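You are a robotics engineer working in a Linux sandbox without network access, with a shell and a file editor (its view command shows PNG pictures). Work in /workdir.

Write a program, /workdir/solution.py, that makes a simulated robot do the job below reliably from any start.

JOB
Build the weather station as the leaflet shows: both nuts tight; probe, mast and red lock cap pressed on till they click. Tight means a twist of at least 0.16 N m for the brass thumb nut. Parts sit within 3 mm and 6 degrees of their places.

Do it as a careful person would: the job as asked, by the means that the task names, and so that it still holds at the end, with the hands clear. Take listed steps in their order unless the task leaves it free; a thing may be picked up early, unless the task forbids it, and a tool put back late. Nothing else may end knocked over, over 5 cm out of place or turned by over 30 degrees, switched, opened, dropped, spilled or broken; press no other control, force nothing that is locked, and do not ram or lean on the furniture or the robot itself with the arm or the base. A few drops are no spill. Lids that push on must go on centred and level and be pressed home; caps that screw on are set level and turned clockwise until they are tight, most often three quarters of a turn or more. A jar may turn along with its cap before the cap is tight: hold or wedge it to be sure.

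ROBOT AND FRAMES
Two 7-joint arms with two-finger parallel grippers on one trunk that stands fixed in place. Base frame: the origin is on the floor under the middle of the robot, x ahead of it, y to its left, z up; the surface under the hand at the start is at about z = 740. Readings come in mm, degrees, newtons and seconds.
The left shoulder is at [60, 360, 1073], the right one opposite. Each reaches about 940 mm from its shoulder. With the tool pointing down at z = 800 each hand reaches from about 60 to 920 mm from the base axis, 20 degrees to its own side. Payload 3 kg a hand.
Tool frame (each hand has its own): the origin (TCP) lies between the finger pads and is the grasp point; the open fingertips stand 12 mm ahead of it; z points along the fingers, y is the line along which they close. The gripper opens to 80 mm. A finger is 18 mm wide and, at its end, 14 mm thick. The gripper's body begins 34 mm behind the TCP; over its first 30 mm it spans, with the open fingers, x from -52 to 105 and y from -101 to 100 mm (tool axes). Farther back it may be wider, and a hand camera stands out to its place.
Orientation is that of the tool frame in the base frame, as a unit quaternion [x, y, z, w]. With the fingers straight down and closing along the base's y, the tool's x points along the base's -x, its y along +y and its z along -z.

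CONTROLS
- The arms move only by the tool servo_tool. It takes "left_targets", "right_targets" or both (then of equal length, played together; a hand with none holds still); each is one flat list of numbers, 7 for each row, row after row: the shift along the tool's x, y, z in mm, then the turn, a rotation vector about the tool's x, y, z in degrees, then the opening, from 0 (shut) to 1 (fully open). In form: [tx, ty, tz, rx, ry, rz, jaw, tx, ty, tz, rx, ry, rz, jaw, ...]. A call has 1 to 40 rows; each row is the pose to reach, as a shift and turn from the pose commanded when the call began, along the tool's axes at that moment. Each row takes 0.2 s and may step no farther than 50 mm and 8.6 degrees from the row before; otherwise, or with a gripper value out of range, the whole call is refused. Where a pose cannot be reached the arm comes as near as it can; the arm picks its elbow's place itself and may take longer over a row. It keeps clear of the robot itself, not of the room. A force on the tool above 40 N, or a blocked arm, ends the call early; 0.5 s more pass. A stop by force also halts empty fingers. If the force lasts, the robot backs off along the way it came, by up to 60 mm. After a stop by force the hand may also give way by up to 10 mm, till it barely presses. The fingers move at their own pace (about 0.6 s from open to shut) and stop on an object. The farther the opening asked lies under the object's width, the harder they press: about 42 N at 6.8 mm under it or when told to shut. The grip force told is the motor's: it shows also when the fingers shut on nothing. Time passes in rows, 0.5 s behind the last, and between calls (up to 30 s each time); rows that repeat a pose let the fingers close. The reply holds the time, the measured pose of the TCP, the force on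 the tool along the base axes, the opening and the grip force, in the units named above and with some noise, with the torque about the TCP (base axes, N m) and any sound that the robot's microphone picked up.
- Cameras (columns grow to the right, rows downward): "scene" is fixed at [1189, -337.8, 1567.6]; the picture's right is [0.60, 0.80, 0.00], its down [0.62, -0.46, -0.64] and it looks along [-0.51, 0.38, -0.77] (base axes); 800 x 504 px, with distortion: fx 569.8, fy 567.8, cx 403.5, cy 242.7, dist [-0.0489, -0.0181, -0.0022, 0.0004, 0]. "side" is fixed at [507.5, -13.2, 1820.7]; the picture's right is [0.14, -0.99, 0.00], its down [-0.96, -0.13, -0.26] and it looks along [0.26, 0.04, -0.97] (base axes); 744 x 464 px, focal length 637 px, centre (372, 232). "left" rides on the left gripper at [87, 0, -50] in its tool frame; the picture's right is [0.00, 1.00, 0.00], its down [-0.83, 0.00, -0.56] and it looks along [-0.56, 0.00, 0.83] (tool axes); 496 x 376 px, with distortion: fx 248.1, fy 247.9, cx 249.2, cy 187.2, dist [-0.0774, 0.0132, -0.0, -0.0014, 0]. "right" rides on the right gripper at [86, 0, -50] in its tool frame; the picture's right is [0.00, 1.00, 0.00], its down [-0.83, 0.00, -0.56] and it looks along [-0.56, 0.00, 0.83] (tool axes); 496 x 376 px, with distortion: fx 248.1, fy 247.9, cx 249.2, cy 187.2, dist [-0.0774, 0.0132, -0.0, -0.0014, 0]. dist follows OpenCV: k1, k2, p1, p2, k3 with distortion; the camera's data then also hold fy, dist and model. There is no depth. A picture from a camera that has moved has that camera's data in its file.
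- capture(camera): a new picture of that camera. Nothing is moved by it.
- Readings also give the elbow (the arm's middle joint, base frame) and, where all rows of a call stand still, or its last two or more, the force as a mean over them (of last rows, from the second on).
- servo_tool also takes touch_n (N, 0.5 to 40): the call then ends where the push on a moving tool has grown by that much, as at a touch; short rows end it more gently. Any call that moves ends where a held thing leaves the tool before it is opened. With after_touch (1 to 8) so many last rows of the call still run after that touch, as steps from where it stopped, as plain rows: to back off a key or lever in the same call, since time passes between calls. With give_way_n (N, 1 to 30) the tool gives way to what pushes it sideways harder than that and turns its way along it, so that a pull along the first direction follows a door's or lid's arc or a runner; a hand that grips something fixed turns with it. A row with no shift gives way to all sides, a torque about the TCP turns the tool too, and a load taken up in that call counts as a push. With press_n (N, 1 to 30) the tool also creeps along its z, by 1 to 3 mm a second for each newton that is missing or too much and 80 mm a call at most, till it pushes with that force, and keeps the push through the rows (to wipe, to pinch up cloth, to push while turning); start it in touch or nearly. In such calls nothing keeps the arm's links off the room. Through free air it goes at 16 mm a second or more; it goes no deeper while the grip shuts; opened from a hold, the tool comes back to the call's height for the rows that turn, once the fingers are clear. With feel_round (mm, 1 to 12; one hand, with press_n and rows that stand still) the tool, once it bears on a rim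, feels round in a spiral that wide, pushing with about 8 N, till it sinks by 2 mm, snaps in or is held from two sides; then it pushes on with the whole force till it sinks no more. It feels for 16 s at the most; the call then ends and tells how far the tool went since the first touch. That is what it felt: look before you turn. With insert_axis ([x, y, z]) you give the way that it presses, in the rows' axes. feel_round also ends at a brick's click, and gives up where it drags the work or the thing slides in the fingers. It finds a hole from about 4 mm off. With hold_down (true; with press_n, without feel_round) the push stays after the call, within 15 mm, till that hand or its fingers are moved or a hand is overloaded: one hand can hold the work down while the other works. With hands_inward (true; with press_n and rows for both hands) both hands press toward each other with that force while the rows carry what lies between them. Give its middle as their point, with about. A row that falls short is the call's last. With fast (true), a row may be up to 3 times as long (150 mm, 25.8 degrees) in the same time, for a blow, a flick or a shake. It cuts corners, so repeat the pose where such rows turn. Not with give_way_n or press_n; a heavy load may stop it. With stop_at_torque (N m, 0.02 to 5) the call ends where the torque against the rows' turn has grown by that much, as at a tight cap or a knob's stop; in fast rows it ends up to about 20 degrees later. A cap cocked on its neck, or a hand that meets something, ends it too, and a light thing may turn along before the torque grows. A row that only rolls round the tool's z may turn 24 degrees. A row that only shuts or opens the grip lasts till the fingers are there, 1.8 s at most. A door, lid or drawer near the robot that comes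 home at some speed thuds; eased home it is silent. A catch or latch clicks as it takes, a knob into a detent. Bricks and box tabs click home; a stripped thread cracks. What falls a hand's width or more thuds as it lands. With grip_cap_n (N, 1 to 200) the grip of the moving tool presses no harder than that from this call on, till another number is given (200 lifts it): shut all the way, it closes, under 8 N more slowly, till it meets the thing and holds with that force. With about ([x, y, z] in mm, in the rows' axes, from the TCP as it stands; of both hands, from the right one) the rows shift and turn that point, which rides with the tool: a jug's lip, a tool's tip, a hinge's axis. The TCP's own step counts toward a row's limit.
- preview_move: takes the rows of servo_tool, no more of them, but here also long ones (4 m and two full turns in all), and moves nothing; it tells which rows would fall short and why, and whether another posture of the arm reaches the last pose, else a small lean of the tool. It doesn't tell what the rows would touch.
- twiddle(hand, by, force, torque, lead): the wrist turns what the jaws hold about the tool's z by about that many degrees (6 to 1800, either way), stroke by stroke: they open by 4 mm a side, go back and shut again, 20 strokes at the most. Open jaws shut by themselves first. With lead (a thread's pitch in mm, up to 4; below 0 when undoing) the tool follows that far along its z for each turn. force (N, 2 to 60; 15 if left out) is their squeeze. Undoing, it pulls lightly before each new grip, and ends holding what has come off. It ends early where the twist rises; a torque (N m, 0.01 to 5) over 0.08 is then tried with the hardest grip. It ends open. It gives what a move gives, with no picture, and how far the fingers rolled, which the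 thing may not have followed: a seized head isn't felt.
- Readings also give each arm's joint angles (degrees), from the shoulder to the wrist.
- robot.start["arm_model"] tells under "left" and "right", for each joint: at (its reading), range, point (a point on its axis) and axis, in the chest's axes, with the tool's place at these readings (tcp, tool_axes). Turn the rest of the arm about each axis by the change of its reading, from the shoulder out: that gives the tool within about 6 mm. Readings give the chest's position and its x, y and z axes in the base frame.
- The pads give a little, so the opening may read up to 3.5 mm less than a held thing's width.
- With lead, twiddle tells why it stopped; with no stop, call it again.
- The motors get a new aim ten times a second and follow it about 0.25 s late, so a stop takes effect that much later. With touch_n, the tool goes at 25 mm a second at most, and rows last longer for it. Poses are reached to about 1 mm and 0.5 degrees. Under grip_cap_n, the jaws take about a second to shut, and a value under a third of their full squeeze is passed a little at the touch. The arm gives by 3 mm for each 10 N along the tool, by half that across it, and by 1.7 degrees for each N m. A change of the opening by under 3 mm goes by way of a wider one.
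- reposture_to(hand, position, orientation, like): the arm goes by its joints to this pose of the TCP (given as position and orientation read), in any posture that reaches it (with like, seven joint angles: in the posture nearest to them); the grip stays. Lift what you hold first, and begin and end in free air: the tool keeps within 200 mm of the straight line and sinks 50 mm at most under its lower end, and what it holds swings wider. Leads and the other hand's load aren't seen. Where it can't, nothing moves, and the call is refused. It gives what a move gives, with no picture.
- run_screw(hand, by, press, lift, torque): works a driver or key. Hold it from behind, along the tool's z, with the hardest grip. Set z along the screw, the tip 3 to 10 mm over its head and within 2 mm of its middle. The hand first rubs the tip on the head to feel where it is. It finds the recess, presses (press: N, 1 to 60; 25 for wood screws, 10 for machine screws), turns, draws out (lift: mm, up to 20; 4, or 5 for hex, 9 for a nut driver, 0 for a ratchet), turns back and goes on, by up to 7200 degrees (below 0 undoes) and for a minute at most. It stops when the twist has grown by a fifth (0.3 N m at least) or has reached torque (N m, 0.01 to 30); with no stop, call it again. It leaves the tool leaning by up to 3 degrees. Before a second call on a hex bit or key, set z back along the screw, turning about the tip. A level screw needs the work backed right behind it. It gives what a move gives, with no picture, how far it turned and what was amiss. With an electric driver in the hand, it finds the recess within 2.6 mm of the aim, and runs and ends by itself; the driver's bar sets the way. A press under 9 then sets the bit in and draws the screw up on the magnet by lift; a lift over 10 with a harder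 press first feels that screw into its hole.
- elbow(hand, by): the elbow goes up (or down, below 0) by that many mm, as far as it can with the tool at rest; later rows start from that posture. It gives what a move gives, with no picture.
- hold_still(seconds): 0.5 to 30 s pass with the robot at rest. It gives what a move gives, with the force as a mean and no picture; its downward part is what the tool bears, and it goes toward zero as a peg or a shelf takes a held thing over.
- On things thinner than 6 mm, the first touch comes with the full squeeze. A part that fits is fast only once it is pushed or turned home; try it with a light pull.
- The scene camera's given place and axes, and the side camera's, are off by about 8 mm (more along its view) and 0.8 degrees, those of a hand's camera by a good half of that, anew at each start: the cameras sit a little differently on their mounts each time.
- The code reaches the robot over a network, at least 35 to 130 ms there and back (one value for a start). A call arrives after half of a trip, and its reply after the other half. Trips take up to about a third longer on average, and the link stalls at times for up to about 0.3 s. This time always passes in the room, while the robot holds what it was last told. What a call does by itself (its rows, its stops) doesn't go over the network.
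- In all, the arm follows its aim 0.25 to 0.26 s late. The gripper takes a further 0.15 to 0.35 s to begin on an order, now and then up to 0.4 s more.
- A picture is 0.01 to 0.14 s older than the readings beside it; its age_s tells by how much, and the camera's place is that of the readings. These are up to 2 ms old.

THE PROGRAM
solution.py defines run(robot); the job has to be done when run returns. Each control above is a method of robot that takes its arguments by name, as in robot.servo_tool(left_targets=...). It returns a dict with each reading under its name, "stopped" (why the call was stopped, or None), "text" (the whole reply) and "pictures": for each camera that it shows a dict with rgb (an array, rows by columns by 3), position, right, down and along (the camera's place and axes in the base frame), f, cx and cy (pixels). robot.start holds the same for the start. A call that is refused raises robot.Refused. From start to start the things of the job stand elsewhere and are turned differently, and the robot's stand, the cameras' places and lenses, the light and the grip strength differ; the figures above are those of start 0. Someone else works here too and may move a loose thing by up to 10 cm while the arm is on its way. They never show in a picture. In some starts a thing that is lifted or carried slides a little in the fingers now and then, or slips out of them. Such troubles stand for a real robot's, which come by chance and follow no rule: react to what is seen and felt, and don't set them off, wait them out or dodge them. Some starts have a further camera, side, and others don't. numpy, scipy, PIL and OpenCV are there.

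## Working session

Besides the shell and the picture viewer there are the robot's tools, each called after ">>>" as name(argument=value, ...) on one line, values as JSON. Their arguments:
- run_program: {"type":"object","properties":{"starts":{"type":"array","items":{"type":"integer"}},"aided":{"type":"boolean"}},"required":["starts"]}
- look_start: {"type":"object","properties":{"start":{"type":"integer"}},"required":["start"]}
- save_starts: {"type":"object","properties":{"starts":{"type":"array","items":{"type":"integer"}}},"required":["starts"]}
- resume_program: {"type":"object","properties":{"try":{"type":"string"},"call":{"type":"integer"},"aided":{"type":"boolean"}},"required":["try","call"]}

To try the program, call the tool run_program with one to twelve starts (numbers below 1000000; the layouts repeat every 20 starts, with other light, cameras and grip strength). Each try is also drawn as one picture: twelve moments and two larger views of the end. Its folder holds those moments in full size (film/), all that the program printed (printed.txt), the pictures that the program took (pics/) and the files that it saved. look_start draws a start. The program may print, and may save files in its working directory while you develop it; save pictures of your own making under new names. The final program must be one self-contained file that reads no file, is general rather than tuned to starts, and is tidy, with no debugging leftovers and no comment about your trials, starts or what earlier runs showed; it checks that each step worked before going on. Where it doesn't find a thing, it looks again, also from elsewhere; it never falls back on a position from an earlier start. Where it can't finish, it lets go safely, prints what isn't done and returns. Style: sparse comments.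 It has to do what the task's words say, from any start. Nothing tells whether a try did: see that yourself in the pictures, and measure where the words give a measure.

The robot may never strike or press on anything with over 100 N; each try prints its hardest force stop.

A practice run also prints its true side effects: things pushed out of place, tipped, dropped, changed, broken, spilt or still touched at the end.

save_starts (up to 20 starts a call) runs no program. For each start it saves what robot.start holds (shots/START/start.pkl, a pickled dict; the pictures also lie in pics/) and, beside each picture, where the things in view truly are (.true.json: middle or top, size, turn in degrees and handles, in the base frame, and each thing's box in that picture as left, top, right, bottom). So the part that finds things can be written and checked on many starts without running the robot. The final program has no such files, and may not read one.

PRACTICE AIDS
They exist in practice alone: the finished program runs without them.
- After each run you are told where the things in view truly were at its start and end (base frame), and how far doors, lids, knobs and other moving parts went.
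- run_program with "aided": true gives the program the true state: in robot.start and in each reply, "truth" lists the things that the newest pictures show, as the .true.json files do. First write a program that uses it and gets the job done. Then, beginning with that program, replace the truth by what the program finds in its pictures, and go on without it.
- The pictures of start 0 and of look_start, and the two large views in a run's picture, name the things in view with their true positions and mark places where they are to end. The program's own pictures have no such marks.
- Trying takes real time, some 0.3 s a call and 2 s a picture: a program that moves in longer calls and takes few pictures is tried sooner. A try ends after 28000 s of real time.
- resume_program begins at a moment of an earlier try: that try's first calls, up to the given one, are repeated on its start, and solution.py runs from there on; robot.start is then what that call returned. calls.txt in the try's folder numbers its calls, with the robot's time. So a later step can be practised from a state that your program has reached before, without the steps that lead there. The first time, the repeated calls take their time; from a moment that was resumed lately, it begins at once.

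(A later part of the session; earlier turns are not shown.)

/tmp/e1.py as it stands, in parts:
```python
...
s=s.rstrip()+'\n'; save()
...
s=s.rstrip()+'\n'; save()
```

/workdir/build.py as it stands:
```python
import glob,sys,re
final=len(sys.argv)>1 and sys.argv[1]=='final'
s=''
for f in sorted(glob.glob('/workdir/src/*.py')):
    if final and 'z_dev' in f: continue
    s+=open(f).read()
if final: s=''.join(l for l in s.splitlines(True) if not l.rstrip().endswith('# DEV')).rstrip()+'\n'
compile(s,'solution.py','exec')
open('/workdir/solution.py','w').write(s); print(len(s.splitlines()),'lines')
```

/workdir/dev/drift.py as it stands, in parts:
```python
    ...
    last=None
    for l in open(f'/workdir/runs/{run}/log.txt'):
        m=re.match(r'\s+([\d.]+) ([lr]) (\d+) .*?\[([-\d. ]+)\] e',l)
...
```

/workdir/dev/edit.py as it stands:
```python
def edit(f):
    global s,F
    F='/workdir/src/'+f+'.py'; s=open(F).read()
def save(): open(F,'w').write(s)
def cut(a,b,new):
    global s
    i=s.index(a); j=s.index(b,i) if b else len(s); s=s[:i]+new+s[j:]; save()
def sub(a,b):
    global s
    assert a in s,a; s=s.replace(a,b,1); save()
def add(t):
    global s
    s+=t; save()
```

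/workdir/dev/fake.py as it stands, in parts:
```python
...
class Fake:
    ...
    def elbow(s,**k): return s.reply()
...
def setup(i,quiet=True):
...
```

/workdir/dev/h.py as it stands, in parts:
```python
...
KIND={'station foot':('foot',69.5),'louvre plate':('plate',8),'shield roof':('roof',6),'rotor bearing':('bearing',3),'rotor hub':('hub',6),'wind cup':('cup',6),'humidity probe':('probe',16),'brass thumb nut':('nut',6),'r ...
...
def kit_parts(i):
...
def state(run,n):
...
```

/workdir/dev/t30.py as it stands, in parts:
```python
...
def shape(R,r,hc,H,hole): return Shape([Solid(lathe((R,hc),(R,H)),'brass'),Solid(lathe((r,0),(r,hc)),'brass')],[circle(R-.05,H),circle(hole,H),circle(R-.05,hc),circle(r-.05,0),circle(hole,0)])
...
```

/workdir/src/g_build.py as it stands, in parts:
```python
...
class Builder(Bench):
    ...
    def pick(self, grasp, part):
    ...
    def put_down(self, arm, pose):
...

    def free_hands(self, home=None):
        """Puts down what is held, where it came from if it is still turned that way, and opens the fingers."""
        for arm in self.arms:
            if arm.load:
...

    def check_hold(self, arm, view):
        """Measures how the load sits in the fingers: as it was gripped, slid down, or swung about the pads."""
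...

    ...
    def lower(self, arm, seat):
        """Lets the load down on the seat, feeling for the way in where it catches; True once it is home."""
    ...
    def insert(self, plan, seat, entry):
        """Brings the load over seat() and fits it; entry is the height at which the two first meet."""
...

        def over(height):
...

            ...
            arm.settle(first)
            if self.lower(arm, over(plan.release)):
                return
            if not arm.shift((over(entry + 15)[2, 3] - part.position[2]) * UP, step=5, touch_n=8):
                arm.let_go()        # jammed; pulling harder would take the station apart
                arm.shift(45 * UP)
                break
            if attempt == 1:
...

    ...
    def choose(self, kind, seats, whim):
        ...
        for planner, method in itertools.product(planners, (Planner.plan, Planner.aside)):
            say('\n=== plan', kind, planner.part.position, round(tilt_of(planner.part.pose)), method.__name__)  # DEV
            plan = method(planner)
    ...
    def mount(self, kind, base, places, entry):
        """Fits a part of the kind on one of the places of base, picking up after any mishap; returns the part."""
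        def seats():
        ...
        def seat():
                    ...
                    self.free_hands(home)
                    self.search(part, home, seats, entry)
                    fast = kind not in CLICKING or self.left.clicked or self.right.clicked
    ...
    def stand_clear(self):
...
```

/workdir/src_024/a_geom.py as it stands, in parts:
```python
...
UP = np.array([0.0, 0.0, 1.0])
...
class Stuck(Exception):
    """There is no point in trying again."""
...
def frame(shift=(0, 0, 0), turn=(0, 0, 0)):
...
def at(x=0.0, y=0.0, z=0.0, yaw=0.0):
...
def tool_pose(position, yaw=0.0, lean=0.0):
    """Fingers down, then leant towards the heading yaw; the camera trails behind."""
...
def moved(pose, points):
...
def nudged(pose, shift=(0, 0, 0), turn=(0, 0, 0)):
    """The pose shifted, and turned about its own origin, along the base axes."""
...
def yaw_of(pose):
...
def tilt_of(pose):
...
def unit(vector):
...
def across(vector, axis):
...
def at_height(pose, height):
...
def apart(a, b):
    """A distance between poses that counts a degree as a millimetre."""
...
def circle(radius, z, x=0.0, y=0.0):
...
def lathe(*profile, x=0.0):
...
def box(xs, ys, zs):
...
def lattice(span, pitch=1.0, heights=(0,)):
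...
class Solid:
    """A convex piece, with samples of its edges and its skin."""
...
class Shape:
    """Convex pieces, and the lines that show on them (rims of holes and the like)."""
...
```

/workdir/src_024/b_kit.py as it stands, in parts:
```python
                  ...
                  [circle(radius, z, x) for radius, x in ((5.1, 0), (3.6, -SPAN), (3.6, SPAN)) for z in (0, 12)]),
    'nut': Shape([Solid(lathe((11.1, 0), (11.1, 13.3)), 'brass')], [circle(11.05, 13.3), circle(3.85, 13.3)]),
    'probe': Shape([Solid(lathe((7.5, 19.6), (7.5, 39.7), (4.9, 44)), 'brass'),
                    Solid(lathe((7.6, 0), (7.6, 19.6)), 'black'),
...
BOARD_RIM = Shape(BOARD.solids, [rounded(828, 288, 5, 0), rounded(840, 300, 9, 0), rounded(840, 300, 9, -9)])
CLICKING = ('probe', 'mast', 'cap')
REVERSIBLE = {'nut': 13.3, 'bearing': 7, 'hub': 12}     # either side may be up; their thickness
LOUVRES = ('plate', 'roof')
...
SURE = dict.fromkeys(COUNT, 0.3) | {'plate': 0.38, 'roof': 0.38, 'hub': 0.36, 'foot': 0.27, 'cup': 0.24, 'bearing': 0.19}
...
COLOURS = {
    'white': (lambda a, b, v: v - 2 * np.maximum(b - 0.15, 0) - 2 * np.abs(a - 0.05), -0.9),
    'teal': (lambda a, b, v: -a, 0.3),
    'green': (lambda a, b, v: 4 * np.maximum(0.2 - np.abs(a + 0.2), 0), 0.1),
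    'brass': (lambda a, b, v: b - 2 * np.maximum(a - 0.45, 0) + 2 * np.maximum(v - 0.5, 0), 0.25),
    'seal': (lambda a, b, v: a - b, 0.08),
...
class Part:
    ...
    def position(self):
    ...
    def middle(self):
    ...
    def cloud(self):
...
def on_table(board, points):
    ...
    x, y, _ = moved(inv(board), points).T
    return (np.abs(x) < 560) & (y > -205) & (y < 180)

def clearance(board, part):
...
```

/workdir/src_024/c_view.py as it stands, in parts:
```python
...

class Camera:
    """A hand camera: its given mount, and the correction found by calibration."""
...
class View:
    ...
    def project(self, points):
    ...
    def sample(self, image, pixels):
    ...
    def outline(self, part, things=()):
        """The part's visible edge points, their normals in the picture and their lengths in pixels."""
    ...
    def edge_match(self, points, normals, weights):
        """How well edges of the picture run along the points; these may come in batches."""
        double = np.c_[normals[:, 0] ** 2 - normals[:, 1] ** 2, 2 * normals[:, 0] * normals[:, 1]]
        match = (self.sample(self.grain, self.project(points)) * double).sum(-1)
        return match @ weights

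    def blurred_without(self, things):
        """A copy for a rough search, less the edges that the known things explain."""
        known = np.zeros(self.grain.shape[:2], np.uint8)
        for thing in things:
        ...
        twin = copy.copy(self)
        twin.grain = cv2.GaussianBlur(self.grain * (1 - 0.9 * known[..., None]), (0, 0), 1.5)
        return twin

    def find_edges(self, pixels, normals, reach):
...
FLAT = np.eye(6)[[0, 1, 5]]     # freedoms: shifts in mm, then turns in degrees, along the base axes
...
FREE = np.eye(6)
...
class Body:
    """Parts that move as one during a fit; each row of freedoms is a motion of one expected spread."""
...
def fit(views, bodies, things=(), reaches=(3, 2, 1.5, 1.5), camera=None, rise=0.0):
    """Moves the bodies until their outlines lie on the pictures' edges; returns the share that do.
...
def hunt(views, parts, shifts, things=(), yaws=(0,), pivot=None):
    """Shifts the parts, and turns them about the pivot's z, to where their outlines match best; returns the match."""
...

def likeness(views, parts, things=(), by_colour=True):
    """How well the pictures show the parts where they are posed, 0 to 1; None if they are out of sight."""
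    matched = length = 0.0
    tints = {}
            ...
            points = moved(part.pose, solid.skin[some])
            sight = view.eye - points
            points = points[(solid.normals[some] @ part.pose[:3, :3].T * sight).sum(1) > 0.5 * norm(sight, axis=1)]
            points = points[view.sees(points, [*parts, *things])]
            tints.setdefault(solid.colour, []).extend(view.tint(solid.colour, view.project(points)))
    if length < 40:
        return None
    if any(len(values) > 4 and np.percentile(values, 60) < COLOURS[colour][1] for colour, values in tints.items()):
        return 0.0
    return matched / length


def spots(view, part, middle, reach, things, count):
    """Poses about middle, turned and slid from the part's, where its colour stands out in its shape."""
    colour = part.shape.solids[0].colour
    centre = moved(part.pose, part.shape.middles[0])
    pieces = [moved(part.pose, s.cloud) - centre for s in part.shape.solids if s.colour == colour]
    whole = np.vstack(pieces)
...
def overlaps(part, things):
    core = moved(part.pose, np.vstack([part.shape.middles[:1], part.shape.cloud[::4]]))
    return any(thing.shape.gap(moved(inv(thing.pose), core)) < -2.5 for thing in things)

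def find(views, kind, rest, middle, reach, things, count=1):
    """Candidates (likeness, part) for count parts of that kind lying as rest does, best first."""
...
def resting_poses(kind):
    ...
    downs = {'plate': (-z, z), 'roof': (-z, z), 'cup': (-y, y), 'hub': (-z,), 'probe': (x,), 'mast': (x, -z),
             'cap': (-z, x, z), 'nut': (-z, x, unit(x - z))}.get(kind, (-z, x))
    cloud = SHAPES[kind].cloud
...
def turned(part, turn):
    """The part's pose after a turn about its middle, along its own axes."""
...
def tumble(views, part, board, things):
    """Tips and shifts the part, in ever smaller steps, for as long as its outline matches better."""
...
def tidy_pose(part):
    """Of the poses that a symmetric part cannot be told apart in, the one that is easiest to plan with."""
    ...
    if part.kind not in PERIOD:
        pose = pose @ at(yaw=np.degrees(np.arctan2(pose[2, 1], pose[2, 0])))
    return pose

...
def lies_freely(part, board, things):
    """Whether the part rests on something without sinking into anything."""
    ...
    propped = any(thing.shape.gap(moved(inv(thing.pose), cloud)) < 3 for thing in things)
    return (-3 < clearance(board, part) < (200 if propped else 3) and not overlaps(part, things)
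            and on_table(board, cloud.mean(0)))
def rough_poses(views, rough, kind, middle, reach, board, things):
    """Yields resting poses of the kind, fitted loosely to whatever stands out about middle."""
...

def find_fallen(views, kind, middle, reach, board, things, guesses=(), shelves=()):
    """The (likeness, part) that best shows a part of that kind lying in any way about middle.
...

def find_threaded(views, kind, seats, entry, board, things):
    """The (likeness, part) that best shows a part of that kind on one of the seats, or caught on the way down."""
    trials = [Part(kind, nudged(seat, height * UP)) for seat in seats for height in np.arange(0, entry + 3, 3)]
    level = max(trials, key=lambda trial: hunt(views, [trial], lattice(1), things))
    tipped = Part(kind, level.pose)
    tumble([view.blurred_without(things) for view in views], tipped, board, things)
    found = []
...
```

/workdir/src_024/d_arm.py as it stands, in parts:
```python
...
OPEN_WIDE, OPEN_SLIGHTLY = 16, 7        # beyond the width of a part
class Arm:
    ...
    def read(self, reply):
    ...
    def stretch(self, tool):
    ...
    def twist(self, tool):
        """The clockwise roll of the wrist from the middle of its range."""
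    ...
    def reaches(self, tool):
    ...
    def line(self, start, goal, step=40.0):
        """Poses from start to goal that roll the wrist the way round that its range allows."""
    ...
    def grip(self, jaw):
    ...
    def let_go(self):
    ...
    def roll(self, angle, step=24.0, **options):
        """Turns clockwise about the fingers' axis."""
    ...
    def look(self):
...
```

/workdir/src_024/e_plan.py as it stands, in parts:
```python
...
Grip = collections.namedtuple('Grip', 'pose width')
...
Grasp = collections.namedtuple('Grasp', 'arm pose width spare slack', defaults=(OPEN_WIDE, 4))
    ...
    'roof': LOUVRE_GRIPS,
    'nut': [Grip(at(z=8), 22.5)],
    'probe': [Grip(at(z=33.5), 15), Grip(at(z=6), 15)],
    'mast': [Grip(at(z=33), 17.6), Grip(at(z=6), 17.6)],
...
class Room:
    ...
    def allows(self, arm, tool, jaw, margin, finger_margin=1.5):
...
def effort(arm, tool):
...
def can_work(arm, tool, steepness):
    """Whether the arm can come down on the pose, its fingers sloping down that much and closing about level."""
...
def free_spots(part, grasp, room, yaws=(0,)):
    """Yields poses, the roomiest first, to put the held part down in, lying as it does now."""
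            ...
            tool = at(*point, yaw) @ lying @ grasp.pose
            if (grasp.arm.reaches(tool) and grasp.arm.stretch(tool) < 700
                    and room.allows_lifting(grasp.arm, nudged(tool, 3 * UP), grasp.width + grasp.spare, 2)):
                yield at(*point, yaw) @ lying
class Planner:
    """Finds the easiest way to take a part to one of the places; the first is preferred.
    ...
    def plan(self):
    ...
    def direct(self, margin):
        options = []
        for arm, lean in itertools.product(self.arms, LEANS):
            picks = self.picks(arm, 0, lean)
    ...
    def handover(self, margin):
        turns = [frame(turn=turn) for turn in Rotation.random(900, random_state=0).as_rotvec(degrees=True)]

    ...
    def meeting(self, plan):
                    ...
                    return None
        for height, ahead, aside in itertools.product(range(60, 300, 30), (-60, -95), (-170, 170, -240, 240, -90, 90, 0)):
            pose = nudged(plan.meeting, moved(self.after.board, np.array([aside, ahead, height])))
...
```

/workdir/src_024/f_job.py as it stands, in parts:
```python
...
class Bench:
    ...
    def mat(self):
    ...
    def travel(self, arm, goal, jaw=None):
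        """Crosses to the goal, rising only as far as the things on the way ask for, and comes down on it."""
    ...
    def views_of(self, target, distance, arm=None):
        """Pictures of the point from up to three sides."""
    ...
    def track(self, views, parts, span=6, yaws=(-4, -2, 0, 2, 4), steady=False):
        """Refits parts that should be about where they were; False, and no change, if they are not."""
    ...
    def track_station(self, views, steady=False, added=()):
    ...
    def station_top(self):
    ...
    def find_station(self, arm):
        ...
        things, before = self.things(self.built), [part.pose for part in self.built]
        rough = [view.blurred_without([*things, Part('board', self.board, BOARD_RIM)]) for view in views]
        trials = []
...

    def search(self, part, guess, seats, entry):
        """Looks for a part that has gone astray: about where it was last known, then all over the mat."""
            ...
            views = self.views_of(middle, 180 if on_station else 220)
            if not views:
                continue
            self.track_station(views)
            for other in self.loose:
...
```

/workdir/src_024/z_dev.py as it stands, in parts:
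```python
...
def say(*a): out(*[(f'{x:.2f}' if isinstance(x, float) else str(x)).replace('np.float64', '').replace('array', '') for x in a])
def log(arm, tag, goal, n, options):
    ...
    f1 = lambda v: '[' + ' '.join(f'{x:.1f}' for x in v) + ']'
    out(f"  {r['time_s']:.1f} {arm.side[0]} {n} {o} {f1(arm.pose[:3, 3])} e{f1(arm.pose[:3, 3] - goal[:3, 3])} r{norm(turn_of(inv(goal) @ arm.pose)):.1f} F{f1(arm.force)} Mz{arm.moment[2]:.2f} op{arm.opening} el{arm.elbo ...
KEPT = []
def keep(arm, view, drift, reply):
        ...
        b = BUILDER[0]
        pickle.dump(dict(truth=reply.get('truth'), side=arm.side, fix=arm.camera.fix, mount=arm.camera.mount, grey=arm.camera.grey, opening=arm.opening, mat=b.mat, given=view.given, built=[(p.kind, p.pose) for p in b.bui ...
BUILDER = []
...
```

```bash
cd /workdir; python3 - <<'E'
exec(open('dev/edit.py').read())
edit('b_kit')
sub("""    'nut': Shape([Solid(lathe((11.1, 0), (11.1, 13.3)), 'brass')], [circle(11.05, 13.3), circle(3.85, 13.3)]),
""","""    'nut': Shape([Solid(lathe((11.2, 4.2), (11.2, 13.3)), 'brass'), Solid(lathe((7.4, 0), (7.4, 4.2)), 'brass')],
                 [circle(*ring) for ring in ((11.15, 13.3), (3.85, 13.3), (11.15, 4.2), (7.35, 0), (3.5, 0))]),
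""")
sub("REVERSIBLE = {'nut': 13.3, 'bearing': 7, 'hub': 12}","REVERSIBLE = {'bearing': 7, 'hub': 12}")
sub("(y > -205) & (y < 180)","(y > -205) & (y < np.where(np.abs(x) < 235, 166, 200))")
edit('c_view')
sub('''    def blurred_without(self, things):
        """A copy for a rough search, less the edges that the known things explain."""''','''    def without(self, things):
        """A copy, less the edges that the known things explain."""''')
sub("""        twin.grain = cv2.GaussianBlur(self.grain * (1 - 0.9 * known[..., None]), (0, 0), 1.5)
        return twin
""","""        twin.grain = self.grain * (1 - 0.9 * known[..., None])
        return twin

    def blurred(self):
        twin = copy.copy(self)
        twin.grain = cv2.GaussianBlur(self.grain, (0, 0), 1.5)
        return twin
""")
sub("""    core = moved(part.pose, np.vstack([part.shape.middles[:1], part.shape.cloud[::4]]))
""","""    body = part.shape.cloud[part.shape.cloud[:, 2] >= 0]        # pins and pegs go into things
    core = moved(part.pose, np.vstack([part.shape.middles[:1], body[::4]]))
""")
sub("'nut': (-z, x, unit(x - z))}","'nut': (-z, z, x, unit(x - z))}")
sub("""        pose = pose @ at(yaw=np.degrees(np.arctan2(pose[2, 1], pose[2, 0])))
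""","""        x, y, _ = (1e-4, 0, 1) @ pose[:3, :3]
        pose = pose @ at(yaw=np.degrees(np.arctan2(y, x)))
""")
cut("def find_fallen(","def find_threaded(",'''def refinements(views, rough, start, board, things):
    """Yields (doubt, part): the start fitted as it lies, and tipped in any way."""
    level = Part(start.kind, start.pose)
    if abs(clearance(board, level)) < 4:
        level.pose = nudged(level.pose, -clearance(board, level) * UP)
    fit(views, [Body([level], FLAT * [3, 3, 3, 6, 6, 6])], things)
    yield 0.0, level
    for flip in (0, 180) if start.kind in LOUVRES else (0,):
        part = Part(start.kind, turned(start, (flip, 0, 0)))
        tumble(rough, part, board, things)
        start.pose = part.pose = tidy_pose(part)
        fit(views, [Body([part], FREE * [3, 3, 3, 6, 6, 6])], things)
        yield 0.05, part


def find_fallen(views, kind, middle, reach, board, things, guesses=(), shelves=()):
    """The (likeness, part) that best shows a part of that kind lying in any way about middle.

    Shelves are points on other things that it may have landed on.
    """
    bare = [view.without([*things, Part('board', board, BOARD_RIM)]) for view in views]
    rough = [view.blurred() for view in bare]
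    poses = list(rough_poses(views, rough, kind, middle, reach, board, things))
    for shelf in shelves:
        poses += rough_poses([], rough, kind, shelf[:2], 64, at_height(board, shelf[2]), things)
    starts = [Part(kind, tidy_pose(Part(kind, pose))) for pose in poses]
    scores = [hunt(rough, [part], lattice(3, 1.5, (0, 3, 6)), things, (-5, 0, 5),
                   at(*moved(part.pose, part.shape.middles[0]))) for part in starts]
    say('    starts', len(starts), [(round(float(scores[i]), 2), starts[i].middle.round().tolist()) for i in np.argsort(scores)[::-1][:5]])  # DEV
    tried, found = [], [(0.0, None)]
    for start in [Part(kind, pose) for pose in guesses] + [starts[i] for i in np.argsort(scores)[::-1]]:
        if len(tried) < 9 and all(apart(tidy_pose(start), pose) > 20 for pose in tried) and likeness(views, [start], things):
            tried.append(tidy_pose(start))
            for doubt, part in refinements(views, rough, start, board, things):
                part.pose = tidy_pose(part)
                if lies_freely(part, board, things):
                    found.append(((likeness(bare, [part], things) or 0.0) - doubt, part))
                say('    try', doubt, round(likeness(views, [part], things) or 0, 2), round(likeness(bare, [part], things) or 0, 2), part.middle.round(), round(tilt_of(part.pose)), round(clearance(board, part), 1), found[-1][1] is part)  # DEV
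    return max(found, key=lambda item: item[0])


''')
sub("[view.blurred_without(things) for view in views]","[view.without(things).blurred() for view in views]")
edit('f_job')
sub("view.blurred_without([*things, Part('board', self.board, BOARD_RIM)])","view.without([*things, Part('board', self.board, BOARD_RIM)]).blurred()")
edit('z_dev')
sub("mat=b.mat,","mat=b.mat, board=b.board, back=b.back,")
E
cat > dev/t31.py <<'E'
# t31.py pos|neg run,run..: replays the searches of runs
from h import *
import h,re
verbose=len(sys.argv)>3
if not verbose: h.say=lambda *a:0
def cases(run):
    pics=[]; far=[]; home=None
    for l in open(f'/workdir/runs/{run}/log.txt'):
        if l.startswith('  pic'): pics.append(int(l.split()[1]))
        elif l.startswith('TROUBLE'): pics=[]
        elif l.startswith('=== plan'): home=np.array(re.search(r'\[(.*?)\]',l).group(1).split(),float)
        elif l.startswith(('search','close')):
            w=l.split(); vecs=[np.array(x.split(),float) for x in re.findall(r'\[(.*?)\]',l)]
            if w[0]=='search': far=pics[-3:]; last=vecs[-1]; yield 'far',w[1],far,vecs[0],home,l.strip()
            else: yield 'close',w[1],far+pics[-3:],last,home,l.strip()
            pics=[]
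for run in sys.argv[2].split(','):
    only=None
    if ':' in run: run,only=run.split(':')
    st=int(run.split('start')[1]); K=kit_parts(st)
    for n,(mode,kind,pics,mid,home,l) in enumerate(cases(run)):
        if not pics or (only and n!=int(only)): continue
        V=[state(run,p)[0] for p in pics]; s=state(run,pics[-1])[1]
        board=s.get('board',at_height(K[0].pose@at(0,-35),s['mat']))
        loose=[p for p in s['loose'] if not(p.kind==kind and norm(p.middle-mid)<12)]
        things=s['built']+loose+s['holders']; on=mid[2]>s['mat']+5 and mode=='far'
        shelves=[np.r_[mid[:2],t.position[2]+13] for t in s['built'] if on and (t is s['built'][-1] or t.kind in('foot','roof','hub'))]
        G=[at_height(p.pose,home[2]) for p in K if p.kind==kind and norm(p.position-home)<9]
        t=time.time(); sc,p=find_fallen(V,kind,mid[:2],150 if mode=='far' else 24,board,things,G if mode=='far' else [],shelves)
        tr=[np.array(x['centre']) for x in (s['truth'] or []) if KIND.get(x['name'],'_')[0]==kind]
        err=min([norm(x-p.middle) for x in tr],default=-1) if p else -1
        out=f"{run[4:]}:{n} {mode} {kind} v{len(V)} old {re.search(r' (-?[01][.][0-9][0-9]) ',l.replace(l[l.find('['):l.find(']')],'') if mode=='far' else l).group(1)} new {sc:.2f} {p and p.middle.round()} t{p and round(tilt_of(p.pose))} err {err:.0f} {time.time()-t:.0f}s"
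        if sys.argv[1]=='neg':
            if mode!='far': continue
            if sc>.3: things=things+[p]
            out=f'{run[4:]}:{n} v{len(V)} '
            for k in ('nut','bearing','cap','probe','mast','cup'):
                sc,p=find_fallen(V,k,mid[:2],150,board,things,[],shelves); out+=f' {k} {sc:.2f}'+(str(p.middle.round()) if sc>.22 else '')
        print(out,flush=True)
E
cd dev; (timeout 570 python3 -u t31.py pos 024_start3,024_start7,024_start8,024_start9:0,024_start11 > /tmp/o1.txt 2>&1 &) ; timeout 570 python3 -u t31.py pos 024_start0,024_start6,024_start4 > /tmp/o2.txt 2>&1; cat /tmp/o1.txt /tmp/o2.txt
```

```text
start3:0 far plate v3 old 0.70 new 0.63 [818. 162. 765.] t9 err 0 20s
start3:1 close plate v6 old 0.71 new 0.64 [818. 162. 765.] t9 err 0 9s
start3:2 far plate v3 old 0.66 new 0.64 [757. 199. 757.] t0 err 0 17s
start3:3 close plate v6 old 0.69 new 0.67 [757. 199. 757.] t0 err 1 8s
start3:4 far mast v3 old 0.25 new 0.18 [697.  41. 757.] t90 err 131 27s
start3:5 close mast v6 old 0.22 new 0.20 [728.  37. 771.] t90 err 102 25s
start3:6 far mast v2 old 0.36 new 0.31 [795. -39. 789.] t0 err 0 8s
start3:7 close mast v4 old 0.37 new 0.30 [795. -39. 789.] t0 err 0 12s
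start3:8 far hub v3 old 0.57 new 0.50 [ 750. -107.  757.] t7 err 1 10s
start3:9 close hub v6 old 0.64 new 0.53 [ 750. -107.  758.] t7 err 0 11s
start3:10 far cup v2 old 0.39 new 0.34 [858. -22. 756.] t90 err 1 15s
start3:11 close cup v3 old 0.23 new 0.33 [858. -22. 756.] t90 err 1 18s
start3:12 far cup v3 old 0.34 new 0.28 [858. -23. 756.] t90 err 1 54s
start3:13 close cup v4 old 0.16 new 0.28 [858. -23. 756.] t90 err 1 21s
start3:14 far cup v1 old 0.08 new 0.14 [717. 109. 771.] t90 err 170 6s
start3:15 far cup v3 old 0.42 new 0.34 [857. -23. 756.] t90 err 1 14s
start3:16 close cup v4 old 0.16 new 0.37 [858. -23. 756.] t90 err 0 15s
start3:17 far cup v3 old 0.00 new 0.00 None tNone err -1 20s
start3:18 far cup v3 old 0.00 new 0.00 None tNone err -1 18s
start3:19 far cup v3 old 0.00 new 0.13 [734. 123. 774.] t86 err 172 17s
start3:20 far cup v3 old 0.00 new 0.11 [728. 117. 771.] t90 err 172 17s
start3:21 far cup v3 old 0.03 new 0.03 [ 669. -263.  756.] t90 err 24 19s
start3:22 far cup v3 old 0.00 new 0.08 [ 552. -302.  748.] t90 err 121 23s
start3:23 far cup v1 old 0.00 new 0.00 None tNone err -1 6s
start3:24 far cup v1 old 0.00 new 0.00 None tNone err -1 4s
start7:0 far nut v3 old 0.64 new 0.62 [678.   5. 756.] t0 err 1 44s
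start7:1 close nut v6 old 0.61 new 0.57 [678.   5. 756.] t0 err 1 19s
start7:2 far bearing v3 old 0.23 new 0.30 [716.  -4. 760.] t90 err 92 8s
start7:3 close bearing v6 old 0.40 new 0.24 [705.   6. 760.] t90 err 107 5s
start8:0 far probe v3 old 0.34 new 0.22 [789.  63. 772.] t103 err 2 12s
start8:1 close probe v6 old 0.43 new 0.22 [790.  62. 770.] t90 err 4 7s
start9:0 far probe v1 old 0.00 new 0.47 [842. -85. 777.] t0 err 3 2s
start11:0 far nut v3 old 0.65 new 0.63 [662.  -2. 756.] t0 err 1 38s
start11:1 close nut v6 old 0.63 new 0.59 [662.  -2. 756.] t0 err 1 18s
start0:0 far plate v3 old 0.48 new 0.39 [903. -52. 766.] t131 err 174 24s
start0:1 far nut v3 old 0.66 new 0.58 [675.  73. 755.] t1 err 0 36s
start0:2 close nut v6 old 0.61 new 0.57 [675.  73. 757.] t0 err 2 24s
start0:3 far nut v3 old 0.49 new 0.00 None tNone err -1 43s
start0:4 far cup v3 old 0.43 new 0.42 [ 712. -164.  757.] t90 err 1 17s
start0:5 close cup v6 old 0.40 new 0.40 [ 712. -164.  757.] t90 err 1 29s
start6:0 far nut v3 old 0.64 new 0.62 [685.  89. 755.] t0 err 1 34s
start6:1 close nut v6 old 0.58 new 0.55 [685.  89. 755.] t0 err 1 20s
start6:2 far nut v3 old 0.63 new 0.62 [693.  19. 755.] t0 err 0 41s
start6:3 close nut v6 old 0.58 new 0.55 [693.  19. 755.] t0 err 0 26s
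start6:4 far cup v2 old 0.44 new 0.35 [ 795. -103.  761.] t89 err 1 11s
start6:5 close cup v5 old 0.39 new 0.33 [ 795. -103.  760.] t90 err 1 26s
start6:6 far cap v3 old 0.68 new 0.66 [665. -96. 761.] t0 err -1 7s
start6:7 close cap v6 old 0.64 new 0.63 [665. -97. 761.] t0 err -1 13s
start4:0 far plate v3 old 0.66 new 0.65 [665. 380. 757.] t0 err 0 21s
start4:1 close plate v6 old 0.67 new 0.65 [665. 380. 757.] t0 err 0 10s
start4:2 far plate v3 old 0.71 new 0.67 [687. 301. 757.] t0 err 1 22s
start4:3 close plate v6 old 0.68 new 0.68 [687. 301. 757.] t0 err 1 8s
start4:4 far plate v3 old 0.66 new 0.65 [716. 201. 757.] t0 err 1 18s
start4:5 close plate v6 old 0.70 new 0.67 [716. 202. 757.] t0 err 1 9s
start4:6 far nut v3 old 0.62 new 0.60 [688.  92. 755.] t0 err 1 33s
start4:7 close nut v6 old 0.33 new 0.47 [688.  92. 755.] t0 err 1 22s
start4:8 far nut v3 old 0.24 new 0.45 [694.  88. 755.] t180 err 1 16s
start4:9 close nut v6 old 0.32 new 0.45 [694.  88. 755.] t180 err 1 17s
```

```bash
cd /workdir; python3 - <<'E'
exec(open('dev/edit.py').read())
edit('c_view')
sub("""        double = np.c_[normals[:, 0] ** 2 - normals[:, 1] ** 2, 2 * normals[:, 0] * normals[:, 1]]
        match = (self.sample(self.grain, self.project(points)) * double).sum(-1)
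        return match @ weights
""","""        return (self.sample(self.grain, self.project(points)) * doubled(normals)).sum(-1) @ weights
""")
cut("        known = np.zeros(self.grain.shape[:2], np.uint8)","    def blurred(self)",'''        twin = copy.copy(self)
        twin.grain = self.grain.copy()
        for thing in things:
            points, normals, lengths = self.outline(thing, things)
            half = normals[:, ::-1] * [-0.5, 0.5] * lengths[:, None]
            strokes = [*zip(self.project(points) - half, self.project(points) + half)]
            for solid in thing.shape.solids:
                points = moved(thing.pose, solid.cloud)
                if solid.colour and ((points - self.eye) @ self.pose[:3, 2]).min() > 15:
                    hull = cv2.convexHull(self.project(points).astype(np.float32))[:, 0]
                    strokes += zip(hull, np.roll(hull, 1, 0))
            known = np.zeros_like(twin.grain)
            for a, b in strokes:
                cv2.line(known, *np.rint([a, b]).astype(int).tolist(), (-doubled(unit(b - a))).tolist(), 5)
            twin.grain -= known * np.maximum((known * twin.grain).sum(2, keepdims=True), 0)
        return twin

''')
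sub('''class Camera:''','''def doubled(normals):
    """Directions as vectors of twice their angle, so that opposite ones count as the same."""
    x, y = normals.T
    return np.array([x * x - y * y, 2 * x * y]).T


class Camera:''')
sub('''def likeness(views, parts, things=(), by_colour=True):
    """How well the pictures show the parts where they are posed, 0 to 1; None if they are out of sight."""
''','''def evidence(views, parts, things=(), by_colour=True):
    """How many pixels of the parts' outlines the pictures bear out, and how many are in sight."""
''')
sub("""    if length < 40:
        return None
    if any(len(values) > 4 and np.percentile(values, 60) < COLOURS[colour][1] for colour, values in tints.items()):
        return 0.0
    return matched / length
""",'''    if any(len(values) > 4 and np.percentile(values, 60) < COLOURS[colour][1] for colour, values in tints.items()):
        return 0.0, length
    return matched, length


def likeness(views, parts, things=(), by_colour=True):
    """How well the pictures show the parts where they are posed, 0 to 1; None if they are out of sight."""
    matched, length = evidence(views, parts, things, by_colour)
    return matched / length if length >= 40 else None
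''')
sub("> 0.5 * norm(sight, axis=1)]","> facing * norm(sight, axis=1)]")
sub("            sight = view.eye - points\n","            sight, facing = view.eye - points, 0.15 if solid.colour == 'seal' else 0.5\n")
sub("    tried, found = [], [(0.0, None)]\n","    tried, found = [], [(0.0, 0.0, None)]\n")
sub("""                if lies_freely(part, board, things):
                    found.append(((likeness(bare, [part], things) or 0.0) - doubt, part))
""","""                if lies_freely(part, board, things):
                    matched, length = evidence(bare, [part], things)
                    score = matched / (length + 40)
                    found.append(((score - doubt) * np.sqrt(length), score, part))
""")
sub("found[-1][1] is part)  # DEV\n    return max(found, key=lambda item: item[0])","found[-1][2] is part and round(found[-1][0], 1))  # DEV\n    return max(found, key=lambda item: item[0])[1:]")
sub("return (-3 < clearance(board, part) <","return (-1.5 - part.shape.radius / 40 < clearance(board, part) <")
E
cd dev; (timeout 570 python3 -u t31.py pos 024_start7:2,024_start8:1,024_start3:4 v > /tmp/o1.txt 2>&1 &) ; timeout 570 python3 -u t31.py pos 024_start4:7,024_start3:6 v > /tmp/o2.txt 2>&1; sleep 20; cat /tmp/o1.txt /tmp/o2.txt | grep -v "False$" | cut -c1-200
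```

```text
    starts 35 [(0.24, [705.0, 2.0, 760.0]), (0.24, [702.0, 64.0, 760.0]), (0.23, [705.0, 4.0, 760.0]), (0.22, [714.0, 9.0, 760.0]), (0.22, [760.0, -85.0, 760.0])]
    try 0.00 0.35 0.30 [761. -85. 759.] 0 6.00 7.00
    try 0.05 0.34 0.31 [761. -85. 759.] 1 5.80 5.80
    try 0.00 0.11 0.12 [758. -84. 760.] 90 -0.00 1.90
    try 0.00 0.16 0.10 [667. -97. 774.] 90 14.00 2.10
    try 0.00 0.16 0.17 [ 657. -122.  760.] 90 0.00 3.30
start7:2 far bearing v3 old 0.23 new 0.29 [761. -85. 759.] t0 err 1 8s
    starts 12 [(0.21, [791.0, 61.0, 766.0]), (0.2, [790.0, 64.0, 770.0]), (0.1, [787.0, 72.0, 770.0]), (0.1, [802.0, 63.0, 766.0]), (0.09, [803.0, 61.0, 763.0])]
    try 0.05 0.28 0.28 [789.  65. 768.] 93 11.20 6.50
    try 0.00 0.12 0.12 [787.  72. 770.] 90 14.00 3.80
    try 0.05 0.39 0.37 [789.  63. 772.] 103 10.90 9.50
    try 0.00 0.10 0.09 [792.  82. 770.] 90 14.00 2.80
    try 0.05 0.39 0.37 [789.  63. 772.] 103 11.10 9.60
    try 0.00 0 0 [809.  59. 766.] 90 10.00 0.00
    try 0.05 0 0 [808.  46. 764.] 83 6.60 -1.50
start8:1 close probe v6 old 0.43 new 0.36 [789.  63. 772.] t103 err 2 8s
    starts 130 [(0.16, [698.0, 82.0, 757.0]), (0.16, [695.0, 64.0, 757.0]), (0.15, [694.0, 64.0, 757.0]), (0.15, [695.0, 54.0, 764.0]), (0.14, [697.0, 49.0, 757.0])]
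    try 0.00 -0.02 -0.01 [ 836. -142.  789.] 0 0.00 -0.10
    try 0.00 0.23 0.16 [696.  65. 757.] 90 0.00 3.40
    try 0.05 0.23 0.16 [696.  63. 762.] 87 2.90 2.30
    try 0.00 0.20 0.15 [696.  54. 764.] 90 7.00 3.20
    try 0.05 0.21 0.16 [695.  51. 760.] 84 -0.60 2.20
    try 0.00 0.22 0.18 [697.  49. 757.] 90 -0.00 3.90
    try 0.00 0.20 0.18 [697.  70. 757.] 90 -0.00 3.80
    try 0.05 0.21 0.18 [697.  65. 760.] 84 -1.00 2.60
    try 0.05 0.19 0.15 [698.  65. 761.] 81 -0.60 2.00
start3:4 far mast v3 old 0.25 new 0.17 [697.  49. 757.] t90 err 136 24s
    starts 50 [(0.34, [688.0, 92.0, 755.0]), (0.31, [688.0, 92.0, 755.0]), (0.28, [689.0, 91.0, 758.0]), (0.27, [689.0, 91.0, 758.0]), (0.27, [686.0, 92.0, 758.0])]
    try 0.00 0.47 0.47 [688.  92. 755.] 0 0.00 16.00
    try 0.00 0.47 0.47 [687.  92. 755.] 180 -0.00 19.00
    try 0.05 0.46 0.46 [687.  92. 755.] 179 -0.30 16.70
    try 0.00 0.44 0.44 [689.  91. 758.] 45 -0.00 15.00
    try 0.00 0.39 0.39 [686.  92. 758.] 45 -0.00 13.50
    try 0.00 0.41 0.41 [687.  90. 758.] 45 0.00 14.00
    try 0.00 0.21 0.21 [687.  88. 760.] 90 0.00 7.00
    try 0.00 0.18 0.18 [688.  94. 760.] 90 0.00 6.20
start4:7 close nut v6 old 0.33 new 0.46 [687.  92. 755.] t180 err 1 21s
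    starts 45 [(0.17, [795.0, -39.0, 789.0]), (0.17, [795.0, -40.0, 789.0]), (0.14, [712.0, 85.0, 757.0]), (0.14, [703.0, 88.0, 760.0]), (0.14, [695.0, 33.0, 757.0])]
    try 0.00 -0.04 -0.02 [ 836. -142.  789.] 0 0.00 -0.30
    try 0.00 0.32 0.32 [795. -39. 789.] 0 0.00 6.10
    try 0.05 0.35 0.34 [795. -39. 790.] 0 1.20 5.70
    try 0.05 0.15 0.12 [704.  74. 757.] 93 -1.00 0.80
    try 0.00 0.17 0.16 [696.  32. 757.] 90 -0.00 2.90
    try 0.05 0.16 0.14 [694.  26. 759.] 85 -1.10 1.60
    try 0.00 0.14 0.14 [694.  44. 757.] 90 0.00 2.50
    try 0.05 0.19 0.19 [695.  36. 761.] 100 2.40 2.30
    try 0.05 0.09 0.07 [794.   7. 774.] 90 16.50 0.30
    try 0.00 0.14 0.12 [696.  20. 757.] 90 0.00 2.30
start3:6 far mast v2 old 0.36 new 0.29 [795. -39. 789.] t0 err 0 8s
```

```bash
cd /workdir; python3 - <<'E'
exec(open('dev/edit.py').read())
edit('f_job')
cut("    def search(self","",'''    def search(self, part, guess, seats, entry, enough):
        """Looks for a part that has gone astray: about where it was last known, then all over the mat.

        It ends early at a sighting whose likeness is enough.
        """
        kind, last = part.kind, np.r_[part.middle[:2], self.mat]
        self.loose = [other for other in self.loose if other is not part]
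        sweep = moved(self.board, box(range(-440, 441, 220), (-90, 90), (0,)))
        middles = sorted([last, self.station_top(), *sweep],
                         key=lambda point: norm((point - last)[:2]) - 90 * (point[2] > self.mat + 1))
        best = 0.22, None
        for middle in middles:
            on_station = middle[2] > self.mat + 1
            views = self.views_of(middle, 180 if on_station else 220)
            if not self.track_station(views) and on_station:
                self.find_station(self.left)
            for other in self.loose:
                if views and norm((other.position - middle)[:2]) < 140:
                    self.track(views, [other], 12, range(-15, 16, 3), steady=True)
            things = self.things()
            shelves = [np.r_[middle[:2], top.position[2] + 13] for top in self.built
                       if on_station and (top is self.built[-1] or top.kind in ('foot', 'roof', 'hub'))]
            score, found = find_fallen(views, kind, middle[:2], 150, self.board, things, [guess], shelves)
            say('search', kind, middle, round(score, 2), found and found.middle)  # DEV
            if on_station:
                threaded = find_threaded(views, kind, seats(), entry, self.board, things)
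                say('threaded', round(threaded[0], 2), threaded[1].position, tilt_of(threaded[1].pose))  # DEV
                if threaded[0] > max(score, SURE[kind] + 0.05):
                    best = threaded
                    break
            if score > 0.17:
                self.loose.append(found)
                views += self.views_of(found.middle, 150)
                self.loose.pop()
                score, found = find_fallen(views, kind, found.middle[:2], 24, self.board, things, [found.pose])
                say('close', kind, round(score, 2), found and found.middle, found and found.pose[:3, 2])  # DEV
                best = max(best, (score, found), key=lambda item: item[0])
                if score > enough:
                    break
        if not best[1]:
            raise Stuck(f'a {kind} is lost')
        part.pose = best[1].pose
        self.loose.append(part)
''')
edit('c_view')
sub('''    bare = [view.without(''','''    if not views:
        return 0.0, None
    bare = [view.without(''')
sub("""    trials = [Part(kind, nudged(seat, height * UP))""","""    trials = [Part(kind, nudged(seat, height * UP))""")
edit('g_build')
sub("self.search(part, home, seats, entry)","self.search(part, home, seats, entry, 0.27 if failures < 3 else 0.5)")
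cut("    def free_hands(self","    def check_hold",'''    def resting_place(self, arm, home):
        """Where the load came from, if the hand still fits there, else a free spot."""
        part, room = arm.load, self.room([arm.load])
        grasp = Grasp(arm, inv(arm.hold), arm.width, OPEN_SLIGHTLY + 1)
        poses = [part.pose, tool_pose(part.position, yaw_of(self.board)) @ arm.hold]
        if home is not None:
            if can_work(arm, home @ grasp.pose, 0.5) and room.allows(arm, home @ grasp.pose, arm.width + 3, 0, -0.5):
                return home
            poses.insert(0, home)
        for pose in poses:
            for spot in free_spots(Part(part.kind, pose), grasp, room, range(0, 360, 45)):
                return spot
        raise Stuck(f'there is no room to put the {part.kind} down')

    def free_hands(self, home=None):
        for arm in self.arms:
            if arm.load:
                arm.grip(0)
                self.put_down(arm, self.resting_place(arm, home))
            elif arm.jaw == 0:
                arm.let_go()

''')
sub("""            if self.lower(arm, over(plan.release)):
                return
""","""            if self.lower(arm, over(plan.release)):
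                dragged = across(part.position - seat()[:3, 3], UP)
                for other in self.built if norm(dragged) > 4 else ():
                    other.pose = nudged(other.pose, dragged)
                return
""")
edit('e_plan')
sub("""    'nut': [Grip(at(z=8), 22.5)],
""","""    'nut': [Grip(at(z=8), 22.5), Grip(at(z=7), 22.5)],
""")
sub("""            if (grasp.arm.reaches(tool) and grasp.arm.stretch(tool) < 700
""","""            if (can_work(grasp.arm, tool, 0.5) and grasp.arm.stretch(tool) < 700
""")
cut("        turns = [frame(turn=turn) for turn in Rotation.random(900","        options = []\n        for giver",'''        turns = np.array([frame(turn=turn) for turn in Rotation.random(5000, random_state=0).as_rotvec(degrees=True)])

        @functools.cache
        def efforts(arm, pose):
            """Only fingers pointing down or towards the other hand will do; pointing ahead, the forearm may swing."""
            tools = at(670, 0, 880) @ turns @ np.reshape(pose, (4, 4))
            x, y, z = tools[:, :3, 2].T
            costs = np.full(len(turns), np.inf)
            for i in np.flatnonzero((z < 0.1) & (y * arm.sign < 0.1) & (np.abs(x) < 0.25)):
                if arm.reaches(tools[i]) and abs(arm.twist(tools[i])) < 120:
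                    costs[i] = effort(arm, tools[i])
            return costs

''')
sub("range(60, 300, 30)","range(90, 300, 30)")
edit('z_dev')
sub("""el{arm.elbow[1]:.0f}", *extra)""","""el{arm.elbow[1]:.0f}", 'q' + ','.join(f'{x:.0f}' for x in r.get(arm.side + '_joint angles', [])), *extra)""")
E
cd dev; (timeout 1500 python3 -u t31.py neg 024_start3:2,024_start3:10,024_start7:0,024_start8:0,024_start0:4,024_start6:2,024_start4:6,024_start3:19 > /tmp/o1.txt 2>&1 &) ; timeout 570 python3 -u t17.py probe,nut,cup 4
```

```text
probe 0 [843. -20.] ['aside right 45 [ 647.62 -171.18  756.66]', 'direct right lean -78 lift 3 yaw 0 -90 release 0 cost 54'] worst 3.0 [839.0, -26.0, 795.0] unreach 0 cpu 5
probe 0 [764. -57.] ['aside right 52 [ 629.57 -187.32  756.66]', 'direct right lean -78 lift 3 yaw 0 -90 release 0 cost 59'] worst 3.7 [761.0, -62.0, 794.0] unreach 0 cpu 9
probe 0 [815. -82.] ['aside right 15 [ 657.83 -197.33  756.66]', 'direct left lean -72 lift 3 yaw 0 -90 release 0 cost 51'] worst 5.3 [808.0, -76.0, 795.0] unreach 0 cpu 7
probe 0 [867.  42.] ['STUCK there is no way to grip the probe'] worst 99  unreach 0 cpu 3
nut 0 [708. 118.] ['direct left lean 24 lift 3 yaw -30 60 release 0 cost 20'] worst 6.5 [706.0, 119.0, 811.0] unreach 0 cpu 9
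nut 1 [669. 131.] ['handover left cost 43 gap 30 at [658.56 128.04 929.  ] [ 0.05 -0.96 -0.27] [0.04 1.   0.08]'] worst 16.6 [669.0, 131.0, 809.0] unreach 0 cpu 34
nut 2 [632.  51.] ['direct left lean 78 lift 0 yaw -180 45 release 0 cost 33'] worst 12.5 [734.0, 80.0, 917.0] unreach 0 cpu 2
nut 3 [695. 136.] ['direct left lean 54 lift 0 yaw -180 60 release 0 cost 20'] worst 13.7 [695.0, 136.0, 815.0] unreach 0 cpu 1
cup 0 [ 721. -165.] ['handover right cost 50 gap 28 at [ 660.22 -131.95  869.  ] [ 0.02  0.09 -1.  ] [ 0.13 -0.99 -0.08]'] worst 12.5 [768.0, 45.0, 985.0] unreach 0 cpu 11
cup 1 [ 795. -178.] ['handover right cost 40 gap 30 at [659.14  38.05 959.  ] [-0.06  0.03 -1.  ] [-0.12 -0.99  0.08]'] worst 15.4 [747.0, -90.0, 859.0] unreach 0 cpu 15
cup 0 [ 775. -210.] ['aside right 34 [ 763.51 -161.19  755.1 ]', 'handover right cost 49 gap 28 at [ 660.22 -131.95  869.  ] [ 0.02  0.09 -1.  ] [ 0.13 -0.99 -0.08]'] worst 12.5 [768.0, 45.0, 985.0] unreach 0 cpu 21
cup 1 [ 708. -156.] ['handover right cost 40 gap 30 at [659.14  38.05 959.  ] [-0.06  0.03 -1.  ] [-0.12 -0.99  0.08]'] worst 16.6 [701.0, 16.0, 967.0] unreach 0 cpu 14
```

```bash
cd /workdir; cat >> dev/x_slip.py <<'E'
ODDS = {'probe': 0.8, 'plate': 0.08, 'roof': 0.15, 'nut': 0.35, 'mast': 0.7, 'bearing': 0.5, 'hub': 0.35, 'cup': 0.45, 'cap': 0.8}
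_mount, _tighten = Builder.mount, Builder.tighten
def _mount2(self, kind, base, places, entry):
    try:
        return _mount(self, kind, base, places, entry)
    except Stuck as e:
        print('SKIP', e); say('SKIP', e)
        if kind not in ('probe', 'nut', 'cup', 'cap'): raise
        self.stand_clear()
        for p in [p for p in self.loose if p.kind == kind and id(p) in self.dropped]: self.loose.remove(p); self.holders.append(Part('junk', p.pose, p.shape))
        ghost = Part(kind, base.pose @ places[0]); ghost.ghost = True
        return ghost
Builder.mount = _mount2
Builder.tighten = lambda self, nut: None if hasattr(nut, 'ghost') else _tighten(self, nut)
E
python3 - <<'E'
exec(open('/workdir/dev/edit.py').read())
edit('z_dev')
sub("for p in b.holders]","for p in b.holders if p.kind == 'holder']")
E
cat > dev/x_under.py <<'E'
_draw = Builder.draw_foot_near
def _draw2(self):
    if abs(self.left.robot.start['left_position'][0] - 460.0) < 0.2:
        for kind in ('hub', 'bearing', 'cap'):
            part = [p for p in self.loose if p.kind == kind][0]; home = part.pose
            plan = Planner(self.arms, part, [home], self.room(), self.room([part])).direct(4)
            arm = plan.take.arm; other = self.left if arm is self.right else self.right
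            self.pick(plan.take, part); arm.drop_in = None
            self.travel(arm, tool_pose((640, -120, 960), 90, 90) @ at(yaw=0))
            view = tool_pose(part.middle, -90, 90 + 34 - 30)
            self.travel(other, view @ frame(-other.camera.mount[:3, 3] - 150 * other.camera.mount[:3, 2]), 80)
            other.look(); say('UNDER', kind)
            self.travel(other, other.rest)
            self.put_down(arm, home)
    _draw(self)
Builder.draw_foot_near = _draw2
E
python3 - <<'E'
import sys; sys.path.insert(0,'/workdir/dev')
from fake import *
r,b=setup(0)
for yaw in (0,180):
  T=tool_pose((640,-120,960),90,90)@at(yaw=yaw); print(b.right.reaches(T),b.right.twist(T),T[:3,:3].round(1).tolist())
  v=tool_pose((640,-113,960),-90,94)@at(yaw=yaw); T=v@frame(-b.left.camera.mount[:3,3]-150*b.left.camera.mount[:3,2]); print(b.left.reaches(T),b.left.twist(T),T[:3,3])
E
cat /tmp/o1.txt
```

```text
True -56.0246919853051 [[0.0, -1.0, 0.0], [0.0, 0.0, 1.0], [-1.0, 0.0, 0.0]]
True 58.759246795023046 [640.53 -38.35 958.35]
True 123.97530801469492 [[-0.0, 1.0, 0.0], [-0.0, -0.0, 1.0], [1.0, 0.0, 0.0]]
True -120.55340986996988 [639.47 -38.85 951.24]
start3:2 v3  nut 0.00 bearing 0.00 cap 0.00 probe 0.00 mast 0.00 cup 0.14
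start3:10 v2  nut 0.27[914.  79. 750.] bearing 0.34[700.  90. 760.] cap 0.00 probe 0.00 mast 0.13 cup 0.00
```

```bash
cd /workdir; python3 build.py; cat dev/x_slip.py dev/x_under.py >> solution.py; python3 -m pyflakes solution.py 2>/dev/null | head; cp -r src src_025
```

```text
2064 lines
```

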